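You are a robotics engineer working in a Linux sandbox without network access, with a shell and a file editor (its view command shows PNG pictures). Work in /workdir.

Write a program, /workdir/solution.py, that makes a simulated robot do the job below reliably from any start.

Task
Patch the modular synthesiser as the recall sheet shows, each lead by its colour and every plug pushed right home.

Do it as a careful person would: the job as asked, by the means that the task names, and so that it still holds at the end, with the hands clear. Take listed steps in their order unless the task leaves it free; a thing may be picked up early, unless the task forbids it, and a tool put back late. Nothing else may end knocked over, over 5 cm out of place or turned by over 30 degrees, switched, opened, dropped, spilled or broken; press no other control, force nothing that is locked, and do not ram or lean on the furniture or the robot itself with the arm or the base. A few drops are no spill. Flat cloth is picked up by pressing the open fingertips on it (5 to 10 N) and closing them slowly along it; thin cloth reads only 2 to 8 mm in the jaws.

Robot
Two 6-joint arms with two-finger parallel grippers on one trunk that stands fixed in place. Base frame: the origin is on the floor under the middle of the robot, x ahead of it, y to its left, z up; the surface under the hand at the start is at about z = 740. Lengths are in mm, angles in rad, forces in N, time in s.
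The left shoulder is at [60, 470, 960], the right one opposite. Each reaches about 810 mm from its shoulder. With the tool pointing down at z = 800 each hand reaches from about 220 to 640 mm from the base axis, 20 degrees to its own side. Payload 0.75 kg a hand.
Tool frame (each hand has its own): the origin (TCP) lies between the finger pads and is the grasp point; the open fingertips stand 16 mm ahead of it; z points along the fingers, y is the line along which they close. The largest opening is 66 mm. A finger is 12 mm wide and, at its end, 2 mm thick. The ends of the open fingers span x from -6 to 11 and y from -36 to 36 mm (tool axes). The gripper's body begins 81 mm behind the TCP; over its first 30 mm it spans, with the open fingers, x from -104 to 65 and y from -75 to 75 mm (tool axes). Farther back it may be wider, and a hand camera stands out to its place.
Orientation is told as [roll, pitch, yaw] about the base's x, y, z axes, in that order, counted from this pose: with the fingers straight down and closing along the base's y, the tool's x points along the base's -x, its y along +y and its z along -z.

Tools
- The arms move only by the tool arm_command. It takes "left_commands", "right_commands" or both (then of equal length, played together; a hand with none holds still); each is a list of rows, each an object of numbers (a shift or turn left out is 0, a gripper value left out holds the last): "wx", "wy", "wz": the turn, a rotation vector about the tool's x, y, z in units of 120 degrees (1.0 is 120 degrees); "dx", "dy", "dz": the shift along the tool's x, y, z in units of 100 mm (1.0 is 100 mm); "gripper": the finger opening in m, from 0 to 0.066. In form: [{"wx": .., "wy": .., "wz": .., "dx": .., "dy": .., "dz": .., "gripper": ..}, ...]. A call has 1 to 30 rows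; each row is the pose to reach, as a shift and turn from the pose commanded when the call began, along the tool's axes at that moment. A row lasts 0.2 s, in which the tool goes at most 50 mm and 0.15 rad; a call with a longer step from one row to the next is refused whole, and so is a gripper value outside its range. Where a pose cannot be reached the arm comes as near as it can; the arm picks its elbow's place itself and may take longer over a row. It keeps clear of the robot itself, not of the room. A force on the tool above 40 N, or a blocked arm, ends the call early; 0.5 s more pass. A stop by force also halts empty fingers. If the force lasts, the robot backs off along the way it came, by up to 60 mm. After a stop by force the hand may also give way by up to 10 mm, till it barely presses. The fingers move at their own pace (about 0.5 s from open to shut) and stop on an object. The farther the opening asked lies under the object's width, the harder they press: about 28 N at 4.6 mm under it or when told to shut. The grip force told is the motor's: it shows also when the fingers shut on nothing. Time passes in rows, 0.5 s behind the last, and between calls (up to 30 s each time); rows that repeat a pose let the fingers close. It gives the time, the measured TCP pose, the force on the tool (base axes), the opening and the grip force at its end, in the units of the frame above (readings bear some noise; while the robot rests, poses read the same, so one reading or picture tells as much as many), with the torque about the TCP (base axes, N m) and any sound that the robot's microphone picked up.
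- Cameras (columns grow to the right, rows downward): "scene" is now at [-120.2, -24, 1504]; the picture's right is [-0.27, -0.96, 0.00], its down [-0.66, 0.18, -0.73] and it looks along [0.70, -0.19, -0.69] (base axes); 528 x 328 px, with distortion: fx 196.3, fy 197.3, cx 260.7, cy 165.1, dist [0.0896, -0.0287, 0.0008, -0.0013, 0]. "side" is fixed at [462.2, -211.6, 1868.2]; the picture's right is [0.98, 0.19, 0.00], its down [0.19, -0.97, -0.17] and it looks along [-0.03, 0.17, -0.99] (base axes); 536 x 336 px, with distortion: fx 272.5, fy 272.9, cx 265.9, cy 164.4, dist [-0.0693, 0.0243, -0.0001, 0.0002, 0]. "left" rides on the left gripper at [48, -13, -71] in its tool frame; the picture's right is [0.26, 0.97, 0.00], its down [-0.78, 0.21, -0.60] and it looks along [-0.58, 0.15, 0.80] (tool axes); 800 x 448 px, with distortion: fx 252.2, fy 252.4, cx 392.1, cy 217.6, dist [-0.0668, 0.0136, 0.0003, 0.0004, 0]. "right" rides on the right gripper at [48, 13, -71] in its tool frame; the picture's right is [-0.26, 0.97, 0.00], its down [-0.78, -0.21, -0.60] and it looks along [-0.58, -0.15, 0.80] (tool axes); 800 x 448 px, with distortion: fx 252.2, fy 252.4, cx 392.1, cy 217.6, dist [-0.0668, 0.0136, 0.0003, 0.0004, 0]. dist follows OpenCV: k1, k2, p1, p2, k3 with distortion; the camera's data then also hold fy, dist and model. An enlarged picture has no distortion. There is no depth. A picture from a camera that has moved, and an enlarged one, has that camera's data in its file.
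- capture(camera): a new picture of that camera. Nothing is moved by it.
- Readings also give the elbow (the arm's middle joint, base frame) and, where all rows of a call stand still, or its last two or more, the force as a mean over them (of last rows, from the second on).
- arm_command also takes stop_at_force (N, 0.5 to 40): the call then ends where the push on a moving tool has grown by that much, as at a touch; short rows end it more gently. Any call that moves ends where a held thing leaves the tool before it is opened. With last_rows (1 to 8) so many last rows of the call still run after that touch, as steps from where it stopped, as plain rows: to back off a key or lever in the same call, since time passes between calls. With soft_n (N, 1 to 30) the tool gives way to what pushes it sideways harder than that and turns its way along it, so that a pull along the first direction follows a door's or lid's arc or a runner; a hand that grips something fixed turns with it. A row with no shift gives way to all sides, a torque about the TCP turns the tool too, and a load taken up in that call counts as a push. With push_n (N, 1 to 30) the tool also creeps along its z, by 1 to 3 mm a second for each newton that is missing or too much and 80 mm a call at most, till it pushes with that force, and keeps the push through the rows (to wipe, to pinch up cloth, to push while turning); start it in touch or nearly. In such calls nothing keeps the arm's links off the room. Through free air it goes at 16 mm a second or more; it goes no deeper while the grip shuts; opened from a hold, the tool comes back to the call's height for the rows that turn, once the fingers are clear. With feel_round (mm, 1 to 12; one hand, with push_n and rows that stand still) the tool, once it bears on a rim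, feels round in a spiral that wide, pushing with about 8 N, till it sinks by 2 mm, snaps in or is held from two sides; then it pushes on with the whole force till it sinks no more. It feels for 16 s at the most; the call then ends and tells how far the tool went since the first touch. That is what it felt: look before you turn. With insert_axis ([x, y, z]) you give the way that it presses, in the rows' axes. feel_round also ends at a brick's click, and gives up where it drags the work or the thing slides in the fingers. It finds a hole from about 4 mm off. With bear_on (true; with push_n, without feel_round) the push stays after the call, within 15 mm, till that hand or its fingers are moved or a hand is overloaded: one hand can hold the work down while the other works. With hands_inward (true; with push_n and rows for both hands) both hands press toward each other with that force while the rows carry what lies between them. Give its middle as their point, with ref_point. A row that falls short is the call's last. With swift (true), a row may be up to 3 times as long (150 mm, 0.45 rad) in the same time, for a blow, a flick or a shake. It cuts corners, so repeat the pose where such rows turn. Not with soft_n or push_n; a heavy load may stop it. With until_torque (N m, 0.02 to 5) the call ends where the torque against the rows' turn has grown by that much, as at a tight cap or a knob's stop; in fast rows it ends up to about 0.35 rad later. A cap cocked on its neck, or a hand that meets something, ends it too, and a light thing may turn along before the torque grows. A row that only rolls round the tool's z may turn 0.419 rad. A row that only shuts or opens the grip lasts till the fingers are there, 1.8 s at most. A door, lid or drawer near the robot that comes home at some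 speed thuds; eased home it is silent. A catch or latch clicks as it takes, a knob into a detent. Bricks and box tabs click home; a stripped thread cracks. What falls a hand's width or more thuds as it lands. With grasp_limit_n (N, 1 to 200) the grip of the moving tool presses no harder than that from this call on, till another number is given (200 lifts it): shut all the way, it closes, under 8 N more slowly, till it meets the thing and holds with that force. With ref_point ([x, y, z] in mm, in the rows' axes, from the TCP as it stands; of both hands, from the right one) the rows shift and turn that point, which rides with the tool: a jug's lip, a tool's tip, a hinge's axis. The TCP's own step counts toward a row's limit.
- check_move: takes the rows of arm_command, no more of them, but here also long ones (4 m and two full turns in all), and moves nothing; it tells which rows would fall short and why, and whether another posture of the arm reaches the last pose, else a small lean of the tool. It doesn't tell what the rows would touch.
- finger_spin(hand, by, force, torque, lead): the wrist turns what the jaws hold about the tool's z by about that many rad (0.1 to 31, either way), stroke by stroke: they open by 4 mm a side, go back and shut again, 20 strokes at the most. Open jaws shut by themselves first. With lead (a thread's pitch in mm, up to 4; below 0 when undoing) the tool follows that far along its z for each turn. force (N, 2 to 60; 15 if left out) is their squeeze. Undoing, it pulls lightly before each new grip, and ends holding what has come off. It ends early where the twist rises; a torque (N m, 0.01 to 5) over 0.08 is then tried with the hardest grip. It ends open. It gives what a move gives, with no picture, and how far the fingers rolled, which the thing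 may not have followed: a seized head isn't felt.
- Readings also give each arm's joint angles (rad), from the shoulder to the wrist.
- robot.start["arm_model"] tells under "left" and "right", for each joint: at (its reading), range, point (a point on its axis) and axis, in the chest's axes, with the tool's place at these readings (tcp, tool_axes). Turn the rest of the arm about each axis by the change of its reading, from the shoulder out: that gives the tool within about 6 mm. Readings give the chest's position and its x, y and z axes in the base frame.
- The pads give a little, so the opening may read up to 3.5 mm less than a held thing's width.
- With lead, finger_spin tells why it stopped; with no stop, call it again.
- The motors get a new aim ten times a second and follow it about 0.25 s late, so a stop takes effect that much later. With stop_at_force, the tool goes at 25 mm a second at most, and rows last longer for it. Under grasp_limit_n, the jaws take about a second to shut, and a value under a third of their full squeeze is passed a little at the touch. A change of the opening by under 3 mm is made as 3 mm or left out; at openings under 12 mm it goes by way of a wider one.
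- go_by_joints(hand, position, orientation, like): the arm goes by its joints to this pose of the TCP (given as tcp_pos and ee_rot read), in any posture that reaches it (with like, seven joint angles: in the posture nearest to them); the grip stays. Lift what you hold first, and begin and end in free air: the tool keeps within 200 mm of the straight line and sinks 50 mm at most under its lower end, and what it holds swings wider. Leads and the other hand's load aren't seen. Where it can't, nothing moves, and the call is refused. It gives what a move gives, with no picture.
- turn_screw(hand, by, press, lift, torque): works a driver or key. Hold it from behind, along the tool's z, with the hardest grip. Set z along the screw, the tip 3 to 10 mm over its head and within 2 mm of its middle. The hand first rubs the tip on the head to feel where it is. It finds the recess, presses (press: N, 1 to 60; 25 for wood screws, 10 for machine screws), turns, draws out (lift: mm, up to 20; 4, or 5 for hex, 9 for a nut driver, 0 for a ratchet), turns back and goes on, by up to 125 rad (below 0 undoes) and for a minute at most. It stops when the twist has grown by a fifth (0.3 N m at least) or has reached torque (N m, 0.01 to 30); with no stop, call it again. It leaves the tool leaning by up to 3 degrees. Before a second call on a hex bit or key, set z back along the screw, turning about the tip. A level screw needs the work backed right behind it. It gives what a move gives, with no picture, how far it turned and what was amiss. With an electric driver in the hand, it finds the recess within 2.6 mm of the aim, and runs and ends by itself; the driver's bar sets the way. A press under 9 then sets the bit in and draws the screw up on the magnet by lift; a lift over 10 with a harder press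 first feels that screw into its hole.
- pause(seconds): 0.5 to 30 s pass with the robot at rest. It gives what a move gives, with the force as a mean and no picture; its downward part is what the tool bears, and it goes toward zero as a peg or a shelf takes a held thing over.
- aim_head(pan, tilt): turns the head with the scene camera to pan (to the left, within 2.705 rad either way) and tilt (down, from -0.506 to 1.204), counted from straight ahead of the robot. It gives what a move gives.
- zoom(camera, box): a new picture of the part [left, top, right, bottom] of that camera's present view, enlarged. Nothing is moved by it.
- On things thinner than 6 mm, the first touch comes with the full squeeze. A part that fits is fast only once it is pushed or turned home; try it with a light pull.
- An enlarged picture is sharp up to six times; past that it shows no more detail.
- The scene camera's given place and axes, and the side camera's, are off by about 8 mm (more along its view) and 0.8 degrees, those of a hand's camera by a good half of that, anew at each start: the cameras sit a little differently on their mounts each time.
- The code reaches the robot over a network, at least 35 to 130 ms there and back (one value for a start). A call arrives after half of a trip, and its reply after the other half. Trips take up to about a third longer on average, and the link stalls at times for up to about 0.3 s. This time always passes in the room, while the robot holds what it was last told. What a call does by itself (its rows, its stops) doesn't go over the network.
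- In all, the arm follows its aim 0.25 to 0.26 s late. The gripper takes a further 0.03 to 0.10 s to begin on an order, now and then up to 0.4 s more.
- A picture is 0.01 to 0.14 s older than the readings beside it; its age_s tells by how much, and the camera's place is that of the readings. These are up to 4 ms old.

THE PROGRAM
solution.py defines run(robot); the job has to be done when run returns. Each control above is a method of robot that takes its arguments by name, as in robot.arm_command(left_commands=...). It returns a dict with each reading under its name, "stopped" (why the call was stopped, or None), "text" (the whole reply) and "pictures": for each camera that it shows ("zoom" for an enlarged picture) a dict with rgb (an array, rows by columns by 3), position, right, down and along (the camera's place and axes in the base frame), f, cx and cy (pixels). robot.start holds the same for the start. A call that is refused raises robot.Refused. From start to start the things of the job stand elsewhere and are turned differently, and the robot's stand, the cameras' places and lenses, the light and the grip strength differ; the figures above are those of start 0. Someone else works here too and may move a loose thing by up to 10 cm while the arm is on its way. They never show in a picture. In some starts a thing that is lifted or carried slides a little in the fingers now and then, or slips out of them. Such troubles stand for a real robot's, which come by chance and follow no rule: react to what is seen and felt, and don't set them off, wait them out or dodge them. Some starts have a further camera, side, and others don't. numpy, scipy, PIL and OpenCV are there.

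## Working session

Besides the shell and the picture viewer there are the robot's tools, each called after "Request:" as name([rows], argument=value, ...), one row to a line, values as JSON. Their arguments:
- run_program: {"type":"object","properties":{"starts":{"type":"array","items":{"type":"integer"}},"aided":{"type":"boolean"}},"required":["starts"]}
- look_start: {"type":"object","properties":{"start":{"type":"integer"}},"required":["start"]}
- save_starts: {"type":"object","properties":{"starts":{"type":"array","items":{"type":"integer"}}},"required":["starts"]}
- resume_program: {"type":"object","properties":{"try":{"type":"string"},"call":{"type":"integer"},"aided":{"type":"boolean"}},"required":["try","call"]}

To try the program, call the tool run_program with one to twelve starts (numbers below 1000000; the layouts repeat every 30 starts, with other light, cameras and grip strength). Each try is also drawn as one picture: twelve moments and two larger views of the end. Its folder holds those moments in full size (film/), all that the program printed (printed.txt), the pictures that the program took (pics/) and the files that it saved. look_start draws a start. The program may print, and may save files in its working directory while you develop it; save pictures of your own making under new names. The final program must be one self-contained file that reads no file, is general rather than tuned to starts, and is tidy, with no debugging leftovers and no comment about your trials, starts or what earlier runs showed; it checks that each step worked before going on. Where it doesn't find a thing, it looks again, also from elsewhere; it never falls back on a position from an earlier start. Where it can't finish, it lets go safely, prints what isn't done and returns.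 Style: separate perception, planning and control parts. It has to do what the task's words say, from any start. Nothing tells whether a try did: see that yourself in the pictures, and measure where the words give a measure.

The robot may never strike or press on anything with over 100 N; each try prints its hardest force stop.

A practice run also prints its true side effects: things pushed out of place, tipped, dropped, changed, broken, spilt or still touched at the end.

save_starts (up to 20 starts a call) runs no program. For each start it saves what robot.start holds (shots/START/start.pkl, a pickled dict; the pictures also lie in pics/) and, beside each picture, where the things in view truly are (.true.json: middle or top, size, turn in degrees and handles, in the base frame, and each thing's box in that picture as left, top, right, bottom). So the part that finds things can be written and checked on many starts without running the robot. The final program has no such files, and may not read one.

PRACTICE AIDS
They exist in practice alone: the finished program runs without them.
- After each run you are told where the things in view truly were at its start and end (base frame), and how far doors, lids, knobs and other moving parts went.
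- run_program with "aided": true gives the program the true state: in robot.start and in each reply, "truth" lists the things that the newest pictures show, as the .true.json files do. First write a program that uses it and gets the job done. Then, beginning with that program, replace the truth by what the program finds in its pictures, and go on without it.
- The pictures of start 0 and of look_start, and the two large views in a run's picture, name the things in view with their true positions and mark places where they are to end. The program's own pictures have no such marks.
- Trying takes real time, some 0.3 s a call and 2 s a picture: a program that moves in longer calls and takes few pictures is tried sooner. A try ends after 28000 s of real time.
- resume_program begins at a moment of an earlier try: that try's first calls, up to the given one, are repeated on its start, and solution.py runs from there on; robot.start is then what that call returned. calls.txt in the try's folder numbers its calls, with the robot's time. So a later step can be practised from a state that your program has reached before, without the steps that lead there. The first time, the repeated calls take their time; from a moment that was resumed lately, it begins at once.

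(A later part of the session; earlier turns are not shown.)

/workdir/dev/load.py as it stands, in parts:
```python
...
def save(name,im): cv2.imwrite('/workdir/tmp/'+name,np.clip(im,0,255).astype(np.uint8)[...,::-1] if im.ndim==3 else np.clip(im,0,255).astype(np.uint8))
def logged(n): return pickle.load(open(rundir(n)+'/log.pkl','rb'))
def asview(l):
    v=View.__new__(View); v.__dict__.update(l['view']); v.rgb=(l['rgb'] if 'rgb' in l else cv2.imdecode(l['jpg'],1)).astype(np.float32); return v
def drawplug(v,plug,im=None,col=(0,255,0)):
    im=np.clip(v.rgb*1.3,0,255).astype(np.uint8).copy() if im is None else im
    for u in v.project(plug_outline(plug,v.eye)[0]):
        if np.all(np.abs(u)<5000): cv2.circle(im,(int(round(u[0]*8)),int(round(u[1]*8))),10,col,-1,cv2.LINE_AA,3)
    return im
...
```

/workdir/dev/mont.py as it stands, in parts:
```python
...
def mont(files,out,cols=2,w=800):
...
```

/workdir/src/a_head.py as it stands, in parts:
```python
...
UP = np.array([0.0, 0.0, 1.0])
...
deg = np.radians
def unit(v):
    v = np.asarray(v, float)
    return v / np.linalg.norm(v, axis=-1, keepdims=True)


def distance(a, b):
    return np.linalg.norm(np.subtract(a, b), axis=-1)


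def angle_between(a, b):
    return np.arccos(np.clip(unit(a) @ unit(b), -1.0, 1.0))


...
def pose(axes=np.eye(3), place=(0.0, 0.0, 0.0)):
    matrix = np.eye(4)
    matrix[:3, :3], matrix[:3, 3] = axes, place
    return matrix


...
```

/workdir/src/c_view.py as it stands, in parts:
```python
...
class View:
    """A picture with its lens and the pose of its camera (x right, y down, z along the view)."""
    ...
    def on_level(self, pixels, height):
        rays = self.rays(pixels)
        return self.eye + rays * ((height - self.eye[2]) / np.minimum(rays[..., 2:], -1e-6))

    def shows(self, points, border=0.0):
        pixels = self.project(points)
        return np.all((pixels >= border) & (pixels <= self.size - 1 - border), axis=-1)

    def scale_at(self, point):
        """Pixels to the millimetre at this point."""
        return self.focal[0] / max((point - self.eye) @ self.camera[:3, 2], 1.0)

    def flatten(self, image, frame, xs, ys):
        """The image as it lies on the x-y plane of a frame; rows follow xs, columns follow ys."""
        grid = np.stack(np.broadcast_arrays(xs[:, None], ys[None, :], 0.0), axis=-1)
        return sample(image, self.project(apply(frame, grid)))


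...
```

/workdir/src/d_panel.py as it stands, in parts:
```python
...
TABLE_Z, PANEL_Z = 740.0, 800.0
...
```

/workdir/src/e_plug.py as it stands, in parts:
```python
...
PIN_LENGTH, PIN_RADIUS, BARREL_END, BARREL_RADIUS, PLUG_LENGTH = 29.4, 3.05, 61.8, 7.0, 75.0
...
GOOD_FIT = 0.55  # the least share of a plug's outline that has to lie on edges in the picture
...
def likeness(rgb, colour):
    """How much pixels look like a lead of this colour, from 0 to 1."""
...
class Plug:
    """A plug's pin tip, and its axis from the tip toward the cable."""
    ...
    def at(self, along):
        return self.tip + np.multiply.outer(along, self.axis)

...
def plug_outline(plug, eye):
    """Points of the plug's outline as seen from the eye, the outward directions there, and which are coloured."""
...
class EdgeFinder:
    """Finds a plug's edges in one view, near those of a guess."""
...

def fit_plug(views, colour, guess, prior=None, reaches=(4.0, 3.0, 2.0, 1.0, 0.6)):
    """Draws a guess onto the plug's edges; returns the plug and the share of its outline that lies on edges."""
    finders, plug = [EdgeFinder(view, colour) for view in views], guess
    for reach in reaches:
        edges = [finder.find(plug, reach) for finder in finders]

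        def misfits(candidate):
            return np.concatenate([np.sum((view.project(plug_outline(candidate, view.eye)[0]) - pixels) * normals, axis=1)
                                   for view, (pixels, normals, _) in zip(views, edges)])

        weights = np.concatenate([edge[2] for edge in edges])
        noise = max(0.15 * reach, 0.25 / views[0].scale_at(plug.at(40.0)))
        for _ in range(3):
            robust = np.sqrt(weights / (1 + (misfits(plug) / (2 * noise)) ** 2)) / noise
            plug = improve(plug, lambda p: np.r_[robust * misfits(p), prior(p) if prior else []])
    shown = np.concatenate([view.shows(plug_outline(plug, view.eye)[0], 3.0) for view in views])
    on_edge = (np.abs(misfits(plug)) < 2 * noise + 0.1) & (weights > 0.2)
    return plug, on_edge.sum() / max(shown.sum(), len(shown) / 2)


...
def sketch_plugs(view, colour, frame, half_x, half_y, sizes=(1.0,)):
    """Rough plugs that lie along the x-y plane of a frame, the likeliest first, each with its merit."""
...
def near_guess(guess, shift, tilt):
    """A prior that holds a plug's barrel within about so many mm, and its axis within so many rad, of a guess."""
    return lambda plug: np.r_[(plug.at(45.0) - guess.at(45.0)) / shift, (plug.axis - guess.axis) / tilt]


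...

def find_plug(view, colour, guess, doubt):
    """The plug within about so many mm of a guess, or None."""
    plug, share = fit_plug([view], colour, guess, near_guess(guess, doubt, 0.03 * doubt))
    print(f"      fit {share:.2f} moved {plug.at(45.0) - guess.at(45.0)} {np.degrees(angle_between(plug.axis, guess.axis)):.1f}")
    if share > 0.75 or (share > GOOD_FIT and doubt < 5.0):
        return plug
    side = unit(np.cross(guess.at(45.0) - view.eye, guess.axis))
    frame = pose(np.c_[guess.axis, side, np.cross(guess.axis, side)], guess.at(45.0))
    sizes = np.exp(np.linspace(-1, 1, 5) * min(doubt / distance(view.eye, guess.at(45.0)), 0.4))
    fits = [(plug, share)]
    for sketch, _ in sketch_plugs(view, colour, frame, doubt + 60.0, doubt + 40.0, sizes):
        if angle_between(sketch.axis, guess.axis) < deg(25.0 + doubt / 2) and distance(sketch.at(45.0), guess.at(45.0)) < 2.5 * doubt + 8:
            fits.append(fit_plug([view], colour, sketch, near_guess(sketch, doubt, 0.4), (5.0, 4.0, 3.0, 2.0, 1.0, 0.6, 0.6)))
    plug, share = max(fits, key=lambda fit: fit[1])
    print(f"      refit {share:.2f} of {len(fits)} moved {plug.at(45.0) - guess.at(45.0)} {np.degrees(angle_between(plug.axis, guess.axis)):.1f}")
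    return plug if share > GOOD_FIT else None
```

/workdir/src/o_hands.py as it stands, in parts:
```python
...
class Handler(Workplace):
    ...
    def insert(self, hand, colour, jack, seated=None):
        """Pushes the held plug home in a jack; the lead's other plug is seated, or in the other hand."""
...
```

```bash
cd /workdir; cat runs/021_start4/printed.txt | cut -c1-220; cat runs/021_start4/calls.txt | cut -c1-150 | tail -130
```

```text
      chose at cost 0.06
      fit 0.89 moved [ 1.2  -0.38 -0.79] 1.3
      fit 0.87 moved [-0.19 -0.08  0.08] 0.5
      fit 0.89 moved [-0.1   0.18 -0.3 ] 0.6
      plug Plug(tip=array([587.24, 351.19, 746.56]), axis=array([-0.98,  0.2 ,  0.  ])) target [573.54 354.03 755.58] at [574.02 353.35 764.15] [-0.1 -0.6  1.1]
      down [-0.21 -0.57  1.03] [0.6 0.1 1. ]
      shut 4.8 [ 0.   -0.25  2.48]
      fit 0.79 moved [0.4  0.32 0.23] 0.7
      left holds at 14.4 slant -90.5 Plug(tip=array([-14.43,   0.81,   9.43]), axis=array([ 1.  , -0.01,  0.01]))
      fit 0.83 moved [ 0.08 -0.11  1.04] 0.8
      left holds at 14.5 slant -89.7 Plug(tip=array([-14.51,   0.82,   9.03]), axis=array([ 1.  , -0.01, -0.01]))
      chose at cost 0.53
      chose at cost 0.24
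TRACE lifted t 115.4 [('red', [487.0, 362.0, 1341.0], 180), ('red', [482.0, 365.0, 919.0], 1)]
      chose at cost 0.31
      fit 0.89 moved [-0.4  -0.57  1.28] 0.2
      left holds at 15.5 slant -89.7 Plug(tip=array([-15.5 ,  -0.38,   9.01]), axis=array([ 1.  , -0.01, -0.01]))
TRACE hang t 119.2 [('red', [380.0, 142.0, 1458.0], 158), ('red', [380.0, 95.0, 1041.0], 4)]
      chose at cost 0.18
      fit 0.11 moved [ 18.06  23.49 -12.  ] 21.9
      refit 0.89 of 2 moved [  1.63 -12.08   0.41] 4.2
      fit 0.17 moved [14.84 19.16 -8.47] 23.1
      refit 0.86 of 2 moved [  1.52 -12.18   0.46] 4.2
      fit 0.19 moved [15.83 20.96 -9.31] 26.9
      refit 0.83 of 2 moved [  1.51 -12.13   0.49] 4.1
      swing 0.1
      hangs [ 379.29  103.49 1049.14] [-0.01  0.07  1.  ]
      chose at cost 0.05
      fit 0.95 moved [-2.49 -0.61  1.27] 0.9
      fit 0.92 moved [ 0.08 -0.13 -0.08] 0.2
      off [-2.27 -0.95 -0.01]
      shut 12.2 [-2.12 -4.53 -0.51]
      fit 0.87 moved [-0.37  0.22  0.99] 0.6
      right holds at 46.6 slant 50.1 Plug(tip=array([35.79,  0.6 , 36.7 ]), axis=array([-0.77, -0.  , -0.64]))
      chose at cost 0.13
      azimuth 92.0 [ 0.31  0.71  1.6   1.04  0.98 -2.06]
      chose at cost 0.30
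TRACE over t 139.7 [('red', [396.0, -104.0, 1036.0], 143), ('red', [500.0, -185.0, 928.0], 1)]
      fit 0.73 moved [ 0.06 -0.1   0.03] 0.4
      aim 0.76 [ 1.37 -1.25 20.7 ] [-0.15  0.59] [-0.05 -1.35  1.42] [0.  0.  0.2]
      fit 0.79 moved [ 0.02 -0.13 -0.17] 0.1
      aim 0.73 [-1.08  1.12 10.12] [ 0.06 -0.24] [-0.03 -1.47  1.07] [0.8 0.5 0.6]
      fit 0.76 moved [ 0.09 -0.07  0.08] 0.3
      aim 0.67 [0.01 1.24 5.87] [ 0.01 -0.5 ] [ 0.16 -1.68  1.1 ] [-2.  -0.6  0.7]
      fit 0.81 moved [-0.52 -0.07  0.12] 0.1
      aim 0.66 [-1.27 -1.68  1.02] [0.3  0.45] [-0.06 -1.56  0.85] [-3.1 -0.8 -0.3]
      fit 0.76 moved [0.08 0.27 0.09] 0.1
      aim 0.65 [-0.51  0.36  2.38] [ 0.3  -0.19] [-0.25 -1.68  0.99] [-2.9 -1.3  0.7]
      press 0 [ 1.33  0.85 28.39] [-0.2 -3.   6.1] [] None
      press 0 [ 1.41  1.25 28.41] [-3.9 -2.8  8.2] [] None
      press 4 [-0.74  0.25 20.3 ] [2.7 2.7 3.4] [] None
      press 4 [-0.82 -0.1  18.15] [0.8 2.  5.6] [] None
      press 4 [-0.36  0.02 14.4 ] [-1.4  0.2  4.6] [] None
      press 4 [-0.45  0.17 12.68] [-2.7 -0.1  5.9] [] None
      press 8 [-0.48 -0.06 10.61] [ 0.5  1.6 12.3] [] None
      press 8 [-0.48 -0.19 10.11] [-0.8  0.6 14.2] [] None
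      press 12 [-0.02  0.14  6.37] [-1.   1.7 15.3] [] None
      press 12 [-0.55  0.21  4.58] [ 2.9  1.6 16.8] [] None
      press 16 [-0.27  0.01 -0.01] [ 0.4  3.3 16.5] ['heard: snap'] None
TRACE in t 161.0 [('red', [395.0, -106.0, 1036.0], 143), ('red', [497.0, -186.0, 808.0], 1)]
TRACE out t 163.8 [('red', [394.0, -106.0, 1036.0], 143), ('red', [497.0, -186.0, 808.0], 1)]
      chose at cost 0.90
      handover Plug(tip=array([565.25, -31.5 , 994.44]), axis=array([-0.87, -0.35,  0.35])) [0.64 0.83 0.81 0.92 0.81 0.77] [ 0.63  0.62  0.94  0.39  1.1  -2.67]
      fit 0.89 moved [-1.38  0.05 -0.25] 0.3
      left holds at 14.4 slant -89.7 Plug(tip=array([-14.39,   0.66,   8.83]), axis=array([ 1.  , -0.01, -0.01]))
TRACE handover t 173.7 [('red', [536.0, -48.0, 1009.0], 71), ('red', [497.0, -186.0, 808.0], 1)]
      fit 0.78 moved [ 0.02 -2.72  0.99] 0.9
      fit 0.83 moved [ 0.36  0.12 -0.38] 0.0
      fit 0.79 moved [ 0.47  0.39 -0.69] 0.1
      off [-0.01 -0.01 -0.99]
      shut 12.6 [ 2.53  1.44 -0.1 ]
      fit 0.73 moved [ 0.27 -0.28 -0.37] 0.6
      right holds at 49.0 slant 51.3 Plug(tip=array([38.24,  0.91, 36.55]), axis=array([-0.78, -0.01, -0.63]))
TRACE both t 180.3 [('red', [537.0, -48.0, 1009.0], 70), ('red', [497.0, -186.0, 808.0], 1)]
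      fit 0.76 moved [ 0.11 -0.16  0.02] 0.1
      right holds at 49.1 slant 51.2 Plug(tip=array([38.32,  1.04, 36.49]), axis=array([-0.78, -0.01, -0.63]))
      chose at cost 0.13
      azimuth -28.000000000000004 [ 1.06  0.76  1.5  -1.12  1.15  2.11]
TRACE over t 195.0 [('red', [447.0, -138.0, 929.0], 1), ('red', [497.0, -186.0, 808.0], 0)]
      fit 0.73 moved [-0.38 -0.37 -0.71] 0.2
      aim 0.68 [ 1.54  0.96 21.62] [-0.06 -0.64] [-0.7   0.8   0.22] [0.3 0.6 0.7]
      fit 0.73 moved [-0.14 -0.29 -0.01] 1.3
      aim 0.68 [-1.09 -0.33  7.87] [ 1.12 -0.56] [-0.55  0.53  0.  ] [ 0.7 -0.6  1.8]
      fit 0.79 moved [0.06 0.64 0.22] 1.8
      aim 0.64 [ 0.3  -0.74  5.8 ] [-1.4   1.14] [ 0.04  0.42 -0.29] [-0.8 -3.8  0.6]
      fit 0.71 moved [-0.16 -0.38 -0.  ] 3.7
      aim 0.53 [-2.47  2.83  1.73] [ 2.66 -2.08] [-0.48  0.47 -0.37] [ 2.2  3.2 -1.7]
      fit 0.71 moved [ 0.1  -0.16 -0.23] 1.6
      aim 0.62 [-1.23  0.35  4.62] [ 1.64 -1.08] [-0.21  0.5  -0.13] [ 0.2 -0.2  1.1]
      fit 0.63 moved [-0.11  0.68  0.67] 1.3
      aim 0.64 [-1.79  0.54  4.43] [ 1.25 -0.78] [ 0.73  0.19 -0.56] [-0.9 -2.8 -0.2]
      fit 0.68 moved [-0.54 -0.24 -0.16] 0.7
      aim 0.62 [ 0.62 -0.31  2.74] [ 0.37 -0.22] [ 0.37 -0.03 -0.71] [-1.  -2.2  0.9]
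      press 0 [ 0.39  0.14 29.88] [-3.  -4.4  5. ] [] None
      press 0 [ 0.75  0.28 29.87] [-2.4 -0.7  9.7] [] None
      press 4 [ 0.73  0.17 29.97] [-0.4 -2.1 13.2] [] None
      press 8 [ 0.5   0.03 29.98] [ 0.7 -0.4 17.9] [] None
      press 12 [-2.05 -0.15 29.46] [-2.4 -2.3 24. ] [] None
      press 16 [-2.47 -0.19 29.28] [-2.3 -1.2 28.8] [] None
      press 20 [-21.33   2.81  -5.57] [-1.3  4.2  9.2] [] None
TRACE in t 214.1 [('red', [428.0, -134.0, 811.0], 77), ('red', [497.0, -185.0, 808.0], 1)]
TRACE out t 216.9 [('red', [446.0, -218.0, 807.0], 90), ('red', [497.0, -185.0, 808.0], 0)]
TRACE end t 220.6 [('red', [463.0, -246.0, 807.0], 90), ('red', [497.0, -185.0, 808.0], 0)]
43 73.9 s zoom
44 77.5 s arm_command
45 78.9 s arm_command
46 79.0 s zoom
47 82.8 s arm_command
48 82.9 s zoom
49 85.7 s arm_command
50 85.8 s zoom
51 89.3 s arm_command
52 89.3 s zoom
53 93.0 s arm_command
54 95.6 s arm_command
55 95.7 s zoom
56 97.4 s arm_command
57 97.5 s zoom
58 99.0 s arm_command
59 99.1 s zoom
60 100.2 s arm_command
61 101.4 s arm_command
62 101.5 s zoom
63 103.7 s arm_command
64 103.8 s zoom
65 108.2 s arm_command
66 113.0 s arm_command
67 115.4 s arm_command
68 115.5 s capture
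69 115.6 s zoom
70 119.2 s arm_command
71 119.3 s zoom
72 119.5 s capture
73 119.6 s zoom
74 123.3 s arm_command
75 123.7 s zoom
76 124.2 s zoom
77 124.6 s zoom
78 126.9 s arm_command
79 127.0 s zoom
80 128.5 s arm_command
81 129.6 s arm_command
82 129.7 s zoom
83 130.8 s arm_command
84 131.9 s arm_command
85 133.2 s arm_command
86 134.4 s arm_command
87 134.5 s zoom
88 139.7 s arm_command
89 139.8 s capture
90 139.9 s zoom
91 141.5 s arm_command
92 141.6 s zoom
93 142.7 s arm_command
94 142.8 s zoom
95 143.9 s arm_command
96 144.0 s zoom
97 145.2 s arm_command
98 145.2 s zoom
99 146.4 s arm_command
100 146.4 s zoom
101 147.8 s arm_command
102 149.0 s arm_command
103 150.2 s arm_command
104 151.4 s arm_command
105 152.6 s arm_command
106 153.8 s arm_command
107 155.0 s arm_command
108 156.2 s arm_command
109 157.6 s arm_command
110 158.8 s arm_command
111 160.0 s arm_command
112 161.0 s arm_command
113 161.1 s capture
114 161.2 s zoom
115 162.2 s arm_command
116 163.8 s arm_command
117 163.9 s capture
118 164.0 s zoom
119 168.2 s arm_command
120 168.3 s zoom
121 173.7 s arm_command
122 173.8 s capture
123 173.9 s zoom
124 174.1 s zoom
125 175.9 s arm_command
126 176.0 s zoom
127 177.8 s arm_command
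128 178.9 s arm_command
129 179.0 s zoom
130 180.3 s arm_command
131 180.4 s zoom
132 180.6 s capture
133 180.7 s zoom
134 181.8 s arm_command
135 183.6 s arm_command
136 183.7 s zoom
137 187.0 s arm_command
138 191.0 s arm_command
139 195.0 s arm_command
140 195.1 s capture
141 195.2 s zoom
142 197.0 s arm_command
143 197.1 s zoom
144 198.3 s arm_command
145 198.4 s zoom
146 199.5 s arm_command
147 199.6 s zoom
148 200.7 s arm_command
149 200.8 s zoom
150 202.0 s arm_command
151 202.1 s zoom
152 203.2 s arm_command
153 203.3 s zoom
154 204.5 s arm_command
155 204.6 s zoom
156 205.9 s arm_command
157 207.1 s arm_command
158 208.3 s arm_command
159 209.5 s arm_command
160 210.7 s arm_command
161 211.9 s arm_command
162 213.1 s arm_command
163 214.1 s arm_command
164 214.2 s capture
165 214.3 s zoom
166 215.3 s arm_command
167 216.9 s arm_command
168 217.1 s capture
169 217.2 s zoom
170 220.6 s arm_command
171 220.7 s capture
172 220.8 s zoom
```

```bash
cd /workdir; cat > tmp/a.py <<'E'
exec(open('/workdir/dev/load.py').read())
sys.path.insert(0,'/workdir'); from dev.mont import mont
L=[l for l in logged(21) if l['tag']=='aim']
ims=[]
for l in [L[0],L[4],L[5],L[8],L[10],L[11]]:
    v=asview(l); p=Plug(*l['plug']); ims.append(drawplug(v,p)[...,::-1].copy()); print(v.rgb.shape,v.focal, v.scale_at(p.tip))
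mont(ims,'/workdir/tmp/m.png',2,800)
E
python3 tmp/a.py
```

```text
(448, 800, 3) [356.5 356.5] 3.887493667486134
(448, 800, 3) [419. 419.] 4.5544409386111715
(448, 800, 3) [363. 363.] 4.010580937885612
(448, 800, 3) [422.6 422.6] 4.821195948904208
(448, 800, 3) [398.7 398.7] 4.697394103847273
(448, 800, 3) [396. 396.] 4.698300492580511
```

View /workdir/tmp/m.png

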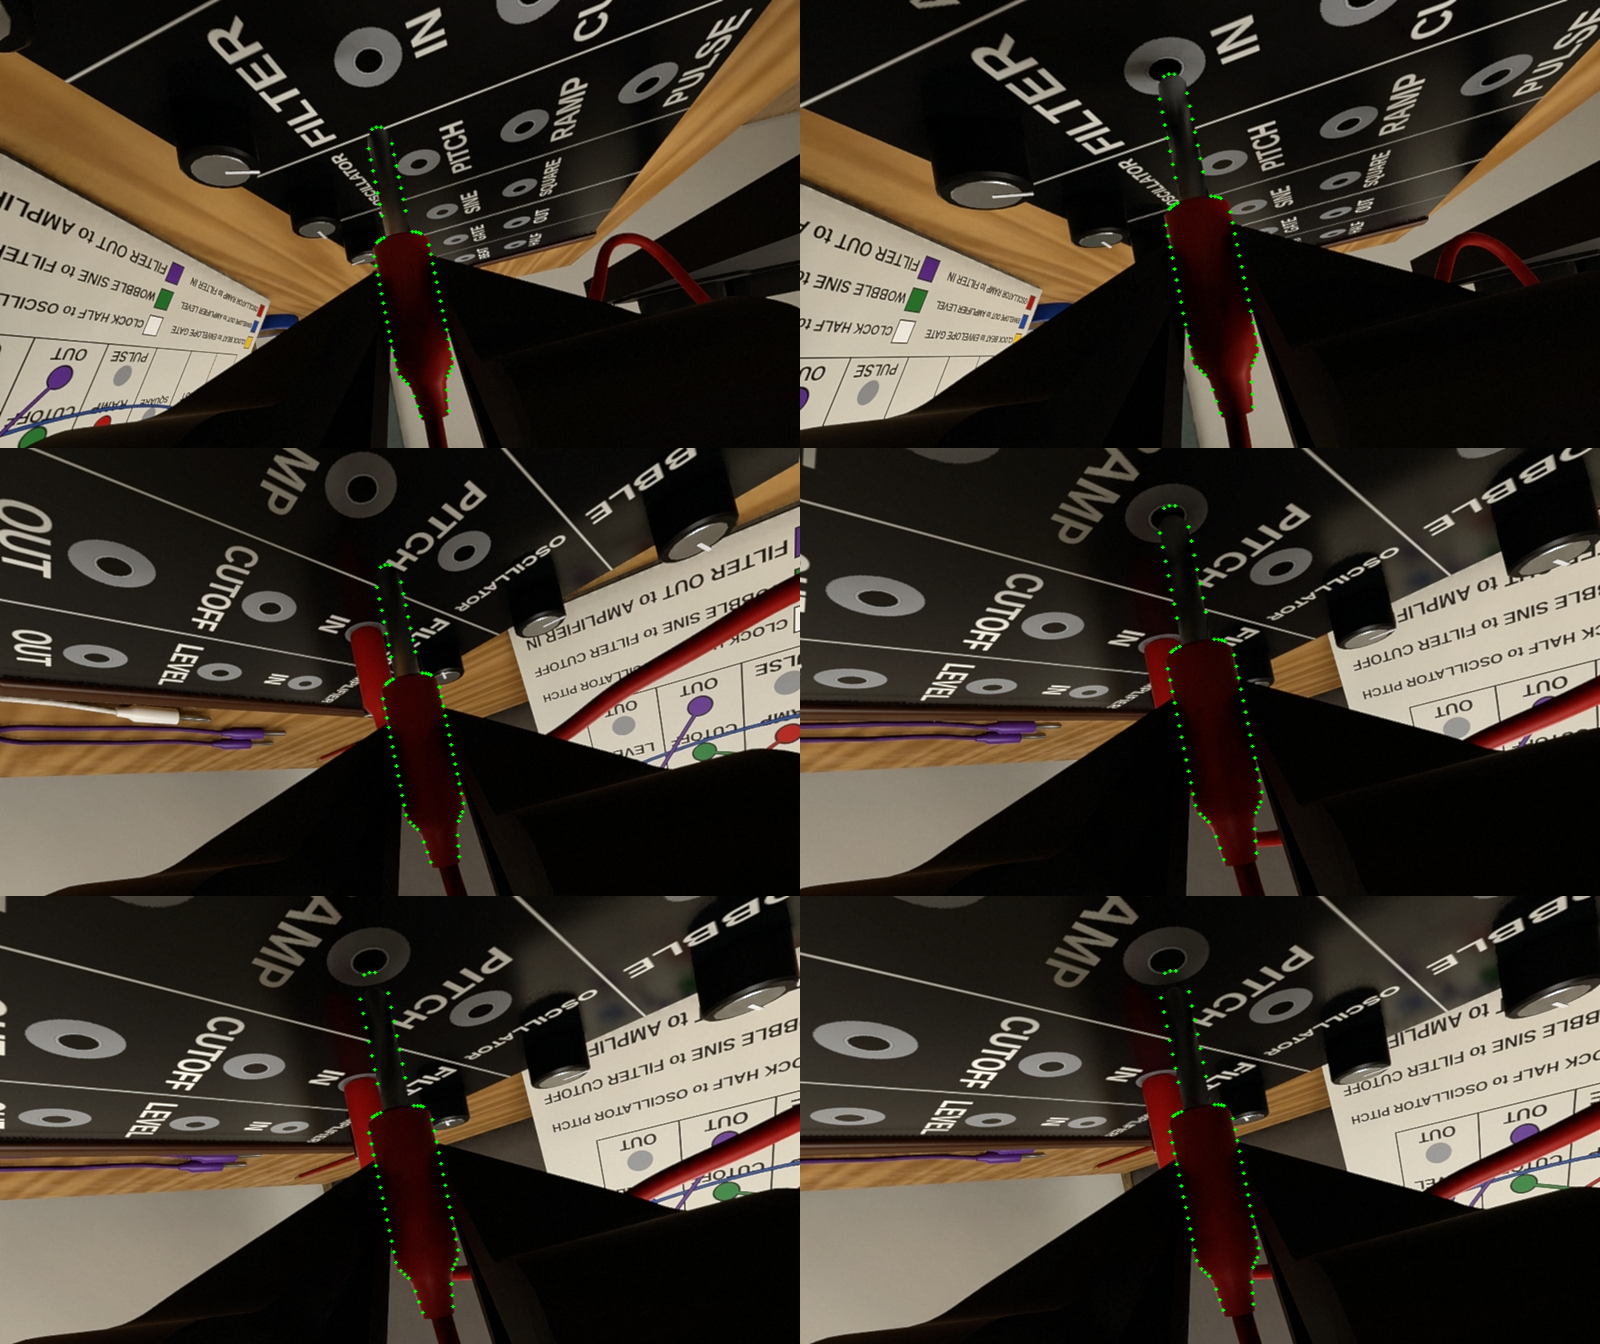

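```bash
cd /workdir; ls runs/021_start4/pics | head -8; ls runs/021_start4/pics | tail -4; ls runs/021_start4; du -sh runs; df -h . | tail -1; python3 - <<'E'
exec(open('/workdir/dev/load.py').read())
import pickle
for i in range(30):
    t=json.load(open(glob.glob(f'/workdir/shots/{i}/pics/*scene.true.json')[0])) if glob.glob(f'/workdir/shots/{i}/pics/*scene.true.json') else None
    if i<1: print(type(t), (t if isinstance(t,list) else t.get('things',t))[:3])
E
ls dev tmp | head -80 | tr '\n' ' '
```

```text
069_zoom.json
069_zoom.png
071_zoom.json
071_zoom.png
074_zoom.json
074_zoom.png
077_zoom.json
077_zoom.png
198_side.json
198_side.png
199_zoom.json
199_zoom.png
calls.txt
film
film.png
log.pkl
pics
printed.txt
solution.py
549M	runs
/dev/vda        252G  2.2G   79G   3% /
<class 'dict'> [{'name': 'yellow patch lead', 'centre': [496.0, 216.0, 743.0], 'corners': [[595.0, 217.0, 746.0], [571.0, 270.0, 746.0], [416.0, 204.0, 742.0], [428.0, 176.0, 742.0]], 'top_z': 746.0, 'box': [162, 190, 184, 222]}, {'name': 'yellow patch plug', 'centre': [605.0, 281.0, 747.0], 'size': [14.0, 14.0, 75.0], 'yaw': 108.0, 'tilt': 90, 'foot_top_z': [737.0, 756.0]}, {'name': 'yellow patch plug', 'centre': [629.0, 224.0, 747.0], 'size': [14.0, 14.0, 75.0], 'yaw': 102.0, 'tilt': 90, 'foot_top_z': [737.0, 756.0]}]
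dev: an9.py balls.py cam.py dbg.py desk.py ex10.py ex11.py ex12.py ex13.py ex14.py ex2.py ex3.py ex4.py ex5.py ex6.py ex7.py ex8.py ex9.py kin.py lm.py load.py mk.sh mont.py pan0.py prof.py recal0.py ring.py ring2.py  tmp: D.pkl a.png a.py b.png cal0.pkl col.py desk.pkl m.png m.py m2.py ov0.png ov1.png ov2.png ov3.png ov4.png ov5.png q.py t.py t2.py x.pkl 
```

```bash
cd /workdir; python3 - <<'E'
import re
def sub(f,a,b,n=1):
    s=open(f).read(); assert s.count(a)>=1,(f,a); open(f,'w').write(s.replace(a,b) if n==0 else s.replace(a,b,n))
# perception: fits without the pin, no prints
f='src/e_plug.py'
s=open(f).read()
i=s.index('def find_plug(')
s=s[:i]+'''def find_plug(view, colour, guess, doubt):
    """The plug within about so many mm of a guess, and how well it fits."""
    plug, share = fit_plug([view], colour, guess, near_guess(guess, doubt, 0.03 * doubt))
    if share > 0.75 or (share > GOOD_FIT and doubt < 5.0):
        return plug, share
    side = unit(np.cross(guess.at(45.0) - view.eye, guess.axis))
    frame = pose(np.c_[guess.axis, side, np.cross(guess.axis, side)], guess.at(45.0))
    sizes = np.exp(np.linspace(-1, 1, 5) * min(doubt / distance(view.eye, guess.at(45.0)), 0.4))
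    fits = [(plug, share)]
    for sketch, _ in sketch_plugs(view, colour, frame, doubt + 60.0, doubt + 40.0, sizes):
        if angle_between(sketch.axis, guess.axis) < deg(25.0 + doubt / 2) and distance(sketch.at(45.0), guess.at(45.0)) < 2.5 * doubt + 8:
            fits.append(fit_plug([view], colour, sketch, near_guess(sketch, doubt, 0.4), (5.0, 4.0, 3.0, 2.0, 1.0, 0.6, 0.6)))
    return max(fits, key=lambda fit: fit[1])


def standing_plug(view, colour, mouth):
    """How far the plug in a jack stands proud of its seat, or None if no such plug shows there."""
    fits = []
    for proud in (0.0, 6.0, 12.0, 18.0, 24.0):
        guess = Plug(mouth + (proud - PIN_LENGTH) * UP, UP)
        fits.append(fit_plug([view], colour, guess, near_guess(guess, np.array([0.7, 0.7, 4.0]), 0.02), (3.0, 2.0, 1.0, 0.6), False))
    plug, share = max(fits, key=lambda fit: fit[1])
    note(f"standing {colour} {share:.2f}", plug.at(PIN_LENGTH) - mouth, np.degrees(plug.axis[:2]))
    return plug.at(PIN_LENGTH)[2] - mouth[2] if share > GOOD_FIT else None


def covered_area(view, colours, middle, half):
    """For each pair of leads on the desk, the area in which the second lies across the first."""
    frame, (xs, ys) = pose(place=[*middle[:2], TABLE_Z + 6.0]), (np.arange(-size, size) for size in half)
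    masks = {colour: (view.flatten(likeness(view.rgb, colour).astype(np.float32), frame, xs, ys) > 0.5).astype(np.uint8)
             for colour in colours}
    disc = cv2.getStructuringElement(cv2.MORPH_ELLIPSE, (15, 15))
    bridged = {colour: cv2.morphologyEx(mask, cv2.MORPH_CLOSE, disc) for colour, mask in masks.items()}
    return {(under, over): int((bridged[under] & masks[over]).sum()) for under, over in itertools.permutations(colours, 2)}


'''
open(f,'w').write(s)
sub(f,'def fit_plug(views, colour, guess, prior=None, reaches=(4.0, 3.0, 2.0, 1.0, 0.6)):','def fit_plug(views, colour, guess, prior=None, reaches=(4.0, 3.0, 2.0, 1.0, 0.6), with_pin=True):')
sub(f,'''    finders, plug = [EdgeFinder(view, colour) for view in views], guess
''','''    finders, plug = [EdgeFinder(view, colour) for view in views], guess
    counted = np.tile(plug_outline(plug, views[0].eye)[2] | with_pin, len(views))
''')
sub(f,'weights = np.concatenate([edge[2] for edge in edges])','weights = np.concatenate([edge[2] for edge in edges]) * counted')
sub(f,'''    shown = np.concatenate([view.shows(plug_outline(plug, view.eye)[0], 3.0) for view in views])
''','''    shown = np.concatenate([view.shows(plug_outline(plug, view.eye)[0], 3.0) for view in views])[counted]
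''')
E
cat > tmp/a.py <<'E'
exec(open('/workdir/dev/load.py').read())
print([ (l['tag'],list(l.keys())) for l in logged('18.35')][-3:])
E
python3 tmp/a.py; cat dev/desk.py; ls -d runs/018*
```

```text
[('desk', ['tag', 'jpg', 'view', 'side', 'truth']), ('desk', ['tag', 'jpg', 'view', 'side', 'truth']), ('desk', ['tag', 'jpg', 'view', 'side', 'truth'])]
exec(open('/workdir/dev/load.py').read())
def tint(st,side):
    cs=[]
    for f in pics(st,f'*{side}')[1:5]:
        v=pic(f); s=sight_panel(v)
        if s is None: continue
        a=np.linspace(0,6.28,12); ring=6.3*np.c_[np.cos(a),np.sin(a),0*a]
        cs.append(sample(v.rgb,v.project((JACKS[s.jacks][:,None]+ring).reshape(-1,3),s.camera_on_panel)))
    c=np.vstack(cs); return np.median((c+4)/(c[:,1:2]+4),axis=0).astype(np.float32)
def truth(i):
    out={}
    for c in ('side','scene','left','right'):
        try: T=json.load(open(f'/workdir/shots/{i%30}/pics/000_{c}.true.json'))['things']
        except FileNotFoundError: continue
        for t in T:
            if t['name'].endswith('plug'): out[tuple(t['centre'])]=t
    return list(out.values())
if __name__=='__main__':
  C={}; t0=time.time(); D=[]
  for st in (30,31,32,33,34,35,36,37,38,40):
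    L=logged(f'18.{st}'); W={s:tint(f'18.{st}',s) for s in SIDES}; T=truth(st); hit={}; line=[]
    for l in L:
        if l['tag']!='desk': continue
        v=asview(l); v.rgb/=W[l['side']]; D.append((st,v))
        for col in COLOURS:
            for p,share,merit in lying_plugs(v,col,np.array([480,330*(1 if l['side']=='left' else -1)]),(280,330)):
                c=p.at(37.5); ts=[t for t in T if t['name'].startswith(col) and distance(t['centre'],c)<15]
                good=bool(ts) or (col=='purple' and c[1]<-150 and c[0]<720 and share>.6)
                if good:
                    px=sample(v.rgb,v.project(p.at(np.arange(33,60.,2)))); h,s_=hue_and_saturation(np.log(px+4)); 
                    C.setdefault(col,[]).append((share,merit,np.degrees(np.median(h)),np.median(s_),np.median(px.max(1)),*(c-ts[0]['centre'] if ts else [0,0,0])[:2]))
                    hit.setdefault(col,set()).add(tuple(ts[0]['centre']) if ts else int(c[1]/30))
                else: line.append('%s%s %.2f %.2f'%(col[:3],c[:2].round(),share,merit))
    print(st,{k[:3]:len(v) for k,v in hit.items()},'FALSE',line[:6])
  for k,v in C.items(): print(k,len(v),'\n ',np.min(v,0),'\n ',np.median(v,0),'\n ',np.max(v,0))
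  print(time.time()-t0); pickle.dump([(st,v.rgb.astype(np.float16),{a:b for a,b in v.__dict__.items() if a!='rgb'}) for st,v in D],open('tmp/desk.pkl','wb'))
runs/018_start30
runs/018_start31
runs/018_start32
runs/018_start33
runs/018_start34
runs/018_start35
runs/018_start36
runs/018_start37
runs/018_start38
runs/018_start40
```

```bash
cd /workdir; cat > tmp/a.py <<'E'
note=lambda *a:None
exec(open('/workdir/dev/load.py').read())
sys.path.insert(0,'/workdir'); from dev.mont import mont
D=pickle.load(open('tmp/desk.pkl','rb')); R={}; ims=[]
for st,rgb,d in D:
    v=View.__new__(View); v.__dict__.update(d); v.rgb=rgb.astype(np.float32)
    left=v.on_level(v.size/2,740)[1]>0
    cols=('red','yellow','blue') if left else ('green','white','purple')
    a=covered_area(v,cols,(480,300 if left else -300),(290,380))
    for k,x in a.items(): R.setdefault((st,left),{}).setdefault(k,[]).append(x)
    if len(R[st,left][k])==1: ims.append(np.clip(v.flatten(v.rgb,pose(place=[480,330 if left else -330,746]),np.arange(220,-220,-1.),np.arange(220,-220,-1.))*1.2,0,255).astype(np.uint8)[...,::-1].copy())
for k,v in R.items(): print(k,{a[1]+'>'+a[0]:b for a,b in v.items() if max(b)>3})
mont(ims[:20],'/workdir/tmp/m.png',5,330)
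E
python3 tmp/a.py
```

```text
(30, np.True_) {'blue>yellow': [10, 0]}
(30, np.False_) {'green>white': [16, 16], 'purple>white': [10, 27]}
(31, np.True_) {}
(31, np.False_) {'green>white': [0, 27], 'purple>white': [0, 38]}
(32, np.True_) {}
(32, np.False_) {'green>white': [17, 0], 'purple>white': [347, 0]}
(33, np.True_) {}
(33, np.False_) {'green>white': [0, 30], 'purple>white': [1, 150]}
(34, np.True_) {}
(34, np.False_) {'green>white': [0, 8], 'purple>white': [0, 38]}
(35, np.True_) {}
(35, np.False_) {'green>white': [4, 0], 'purple>white': [12, 0]}
(36, np.True_) {}
(36, np.False_) {'green>white': [0, 28], 'purple>white': [0, 27], 'white>purple': [2, 5]}
(37, np.True_) {}
(37, np.False_) {'green>white': [20, 0], 'purple>white': [44, 0]}
(38, np.True_) {'blue>yellow': [19, 0]}
(38, np.False_) {'green>white': [0, 20], 'purple>white': [0, 28]}
(40, np.True_) {}
(40, np.False_) {'purple>white': [35, 0]}
```

View /workdir/tmp/m.png

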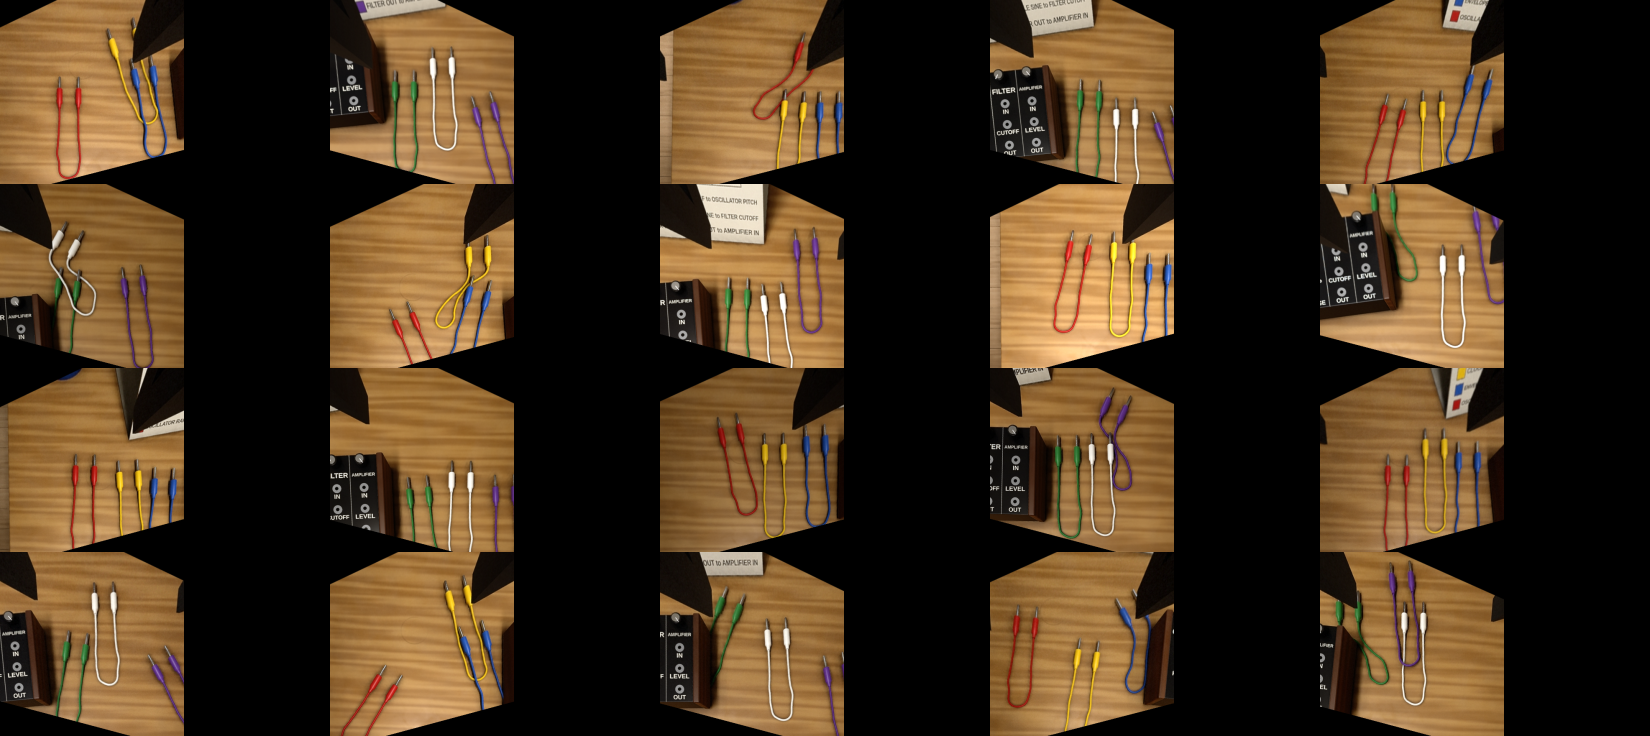

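```bash
cd /workdir; cat > tmp/a.py <<'E'
note=lambda *a:None
exec(open('/workdir/dev/load.py').read())
D=pickle.load(open('tmp/desk.pkl','rb')); ims=[]; seen=set()
C={(30,True):(480,220),(32,False):(480,-225),(33,True):(450,270),(36,False):(500,-290),(38,True):(490,220),(40,False):(480,-300)}
for st,rgb,d in D:
    v=View.__new__(View); v.__dict__.update(d); v.rgb=rgb.astype(np.float32)
    left=bool(v.on_level(v.size/2,740)[1]>0)
    if (st,left) in C and (st,left) not in seen:
        seen.add((st,left)); ims.append(np.clip(v.flatten(v.rgb,pose(place=[*C[st,left],746]),np.arange(130,-130,-.5),np.arange(70,-70,-.5))*1.3,0,255))
save('m.png',np.hstack(ims))
E
python3 tmp/a.py
```

```text
(no output)
```

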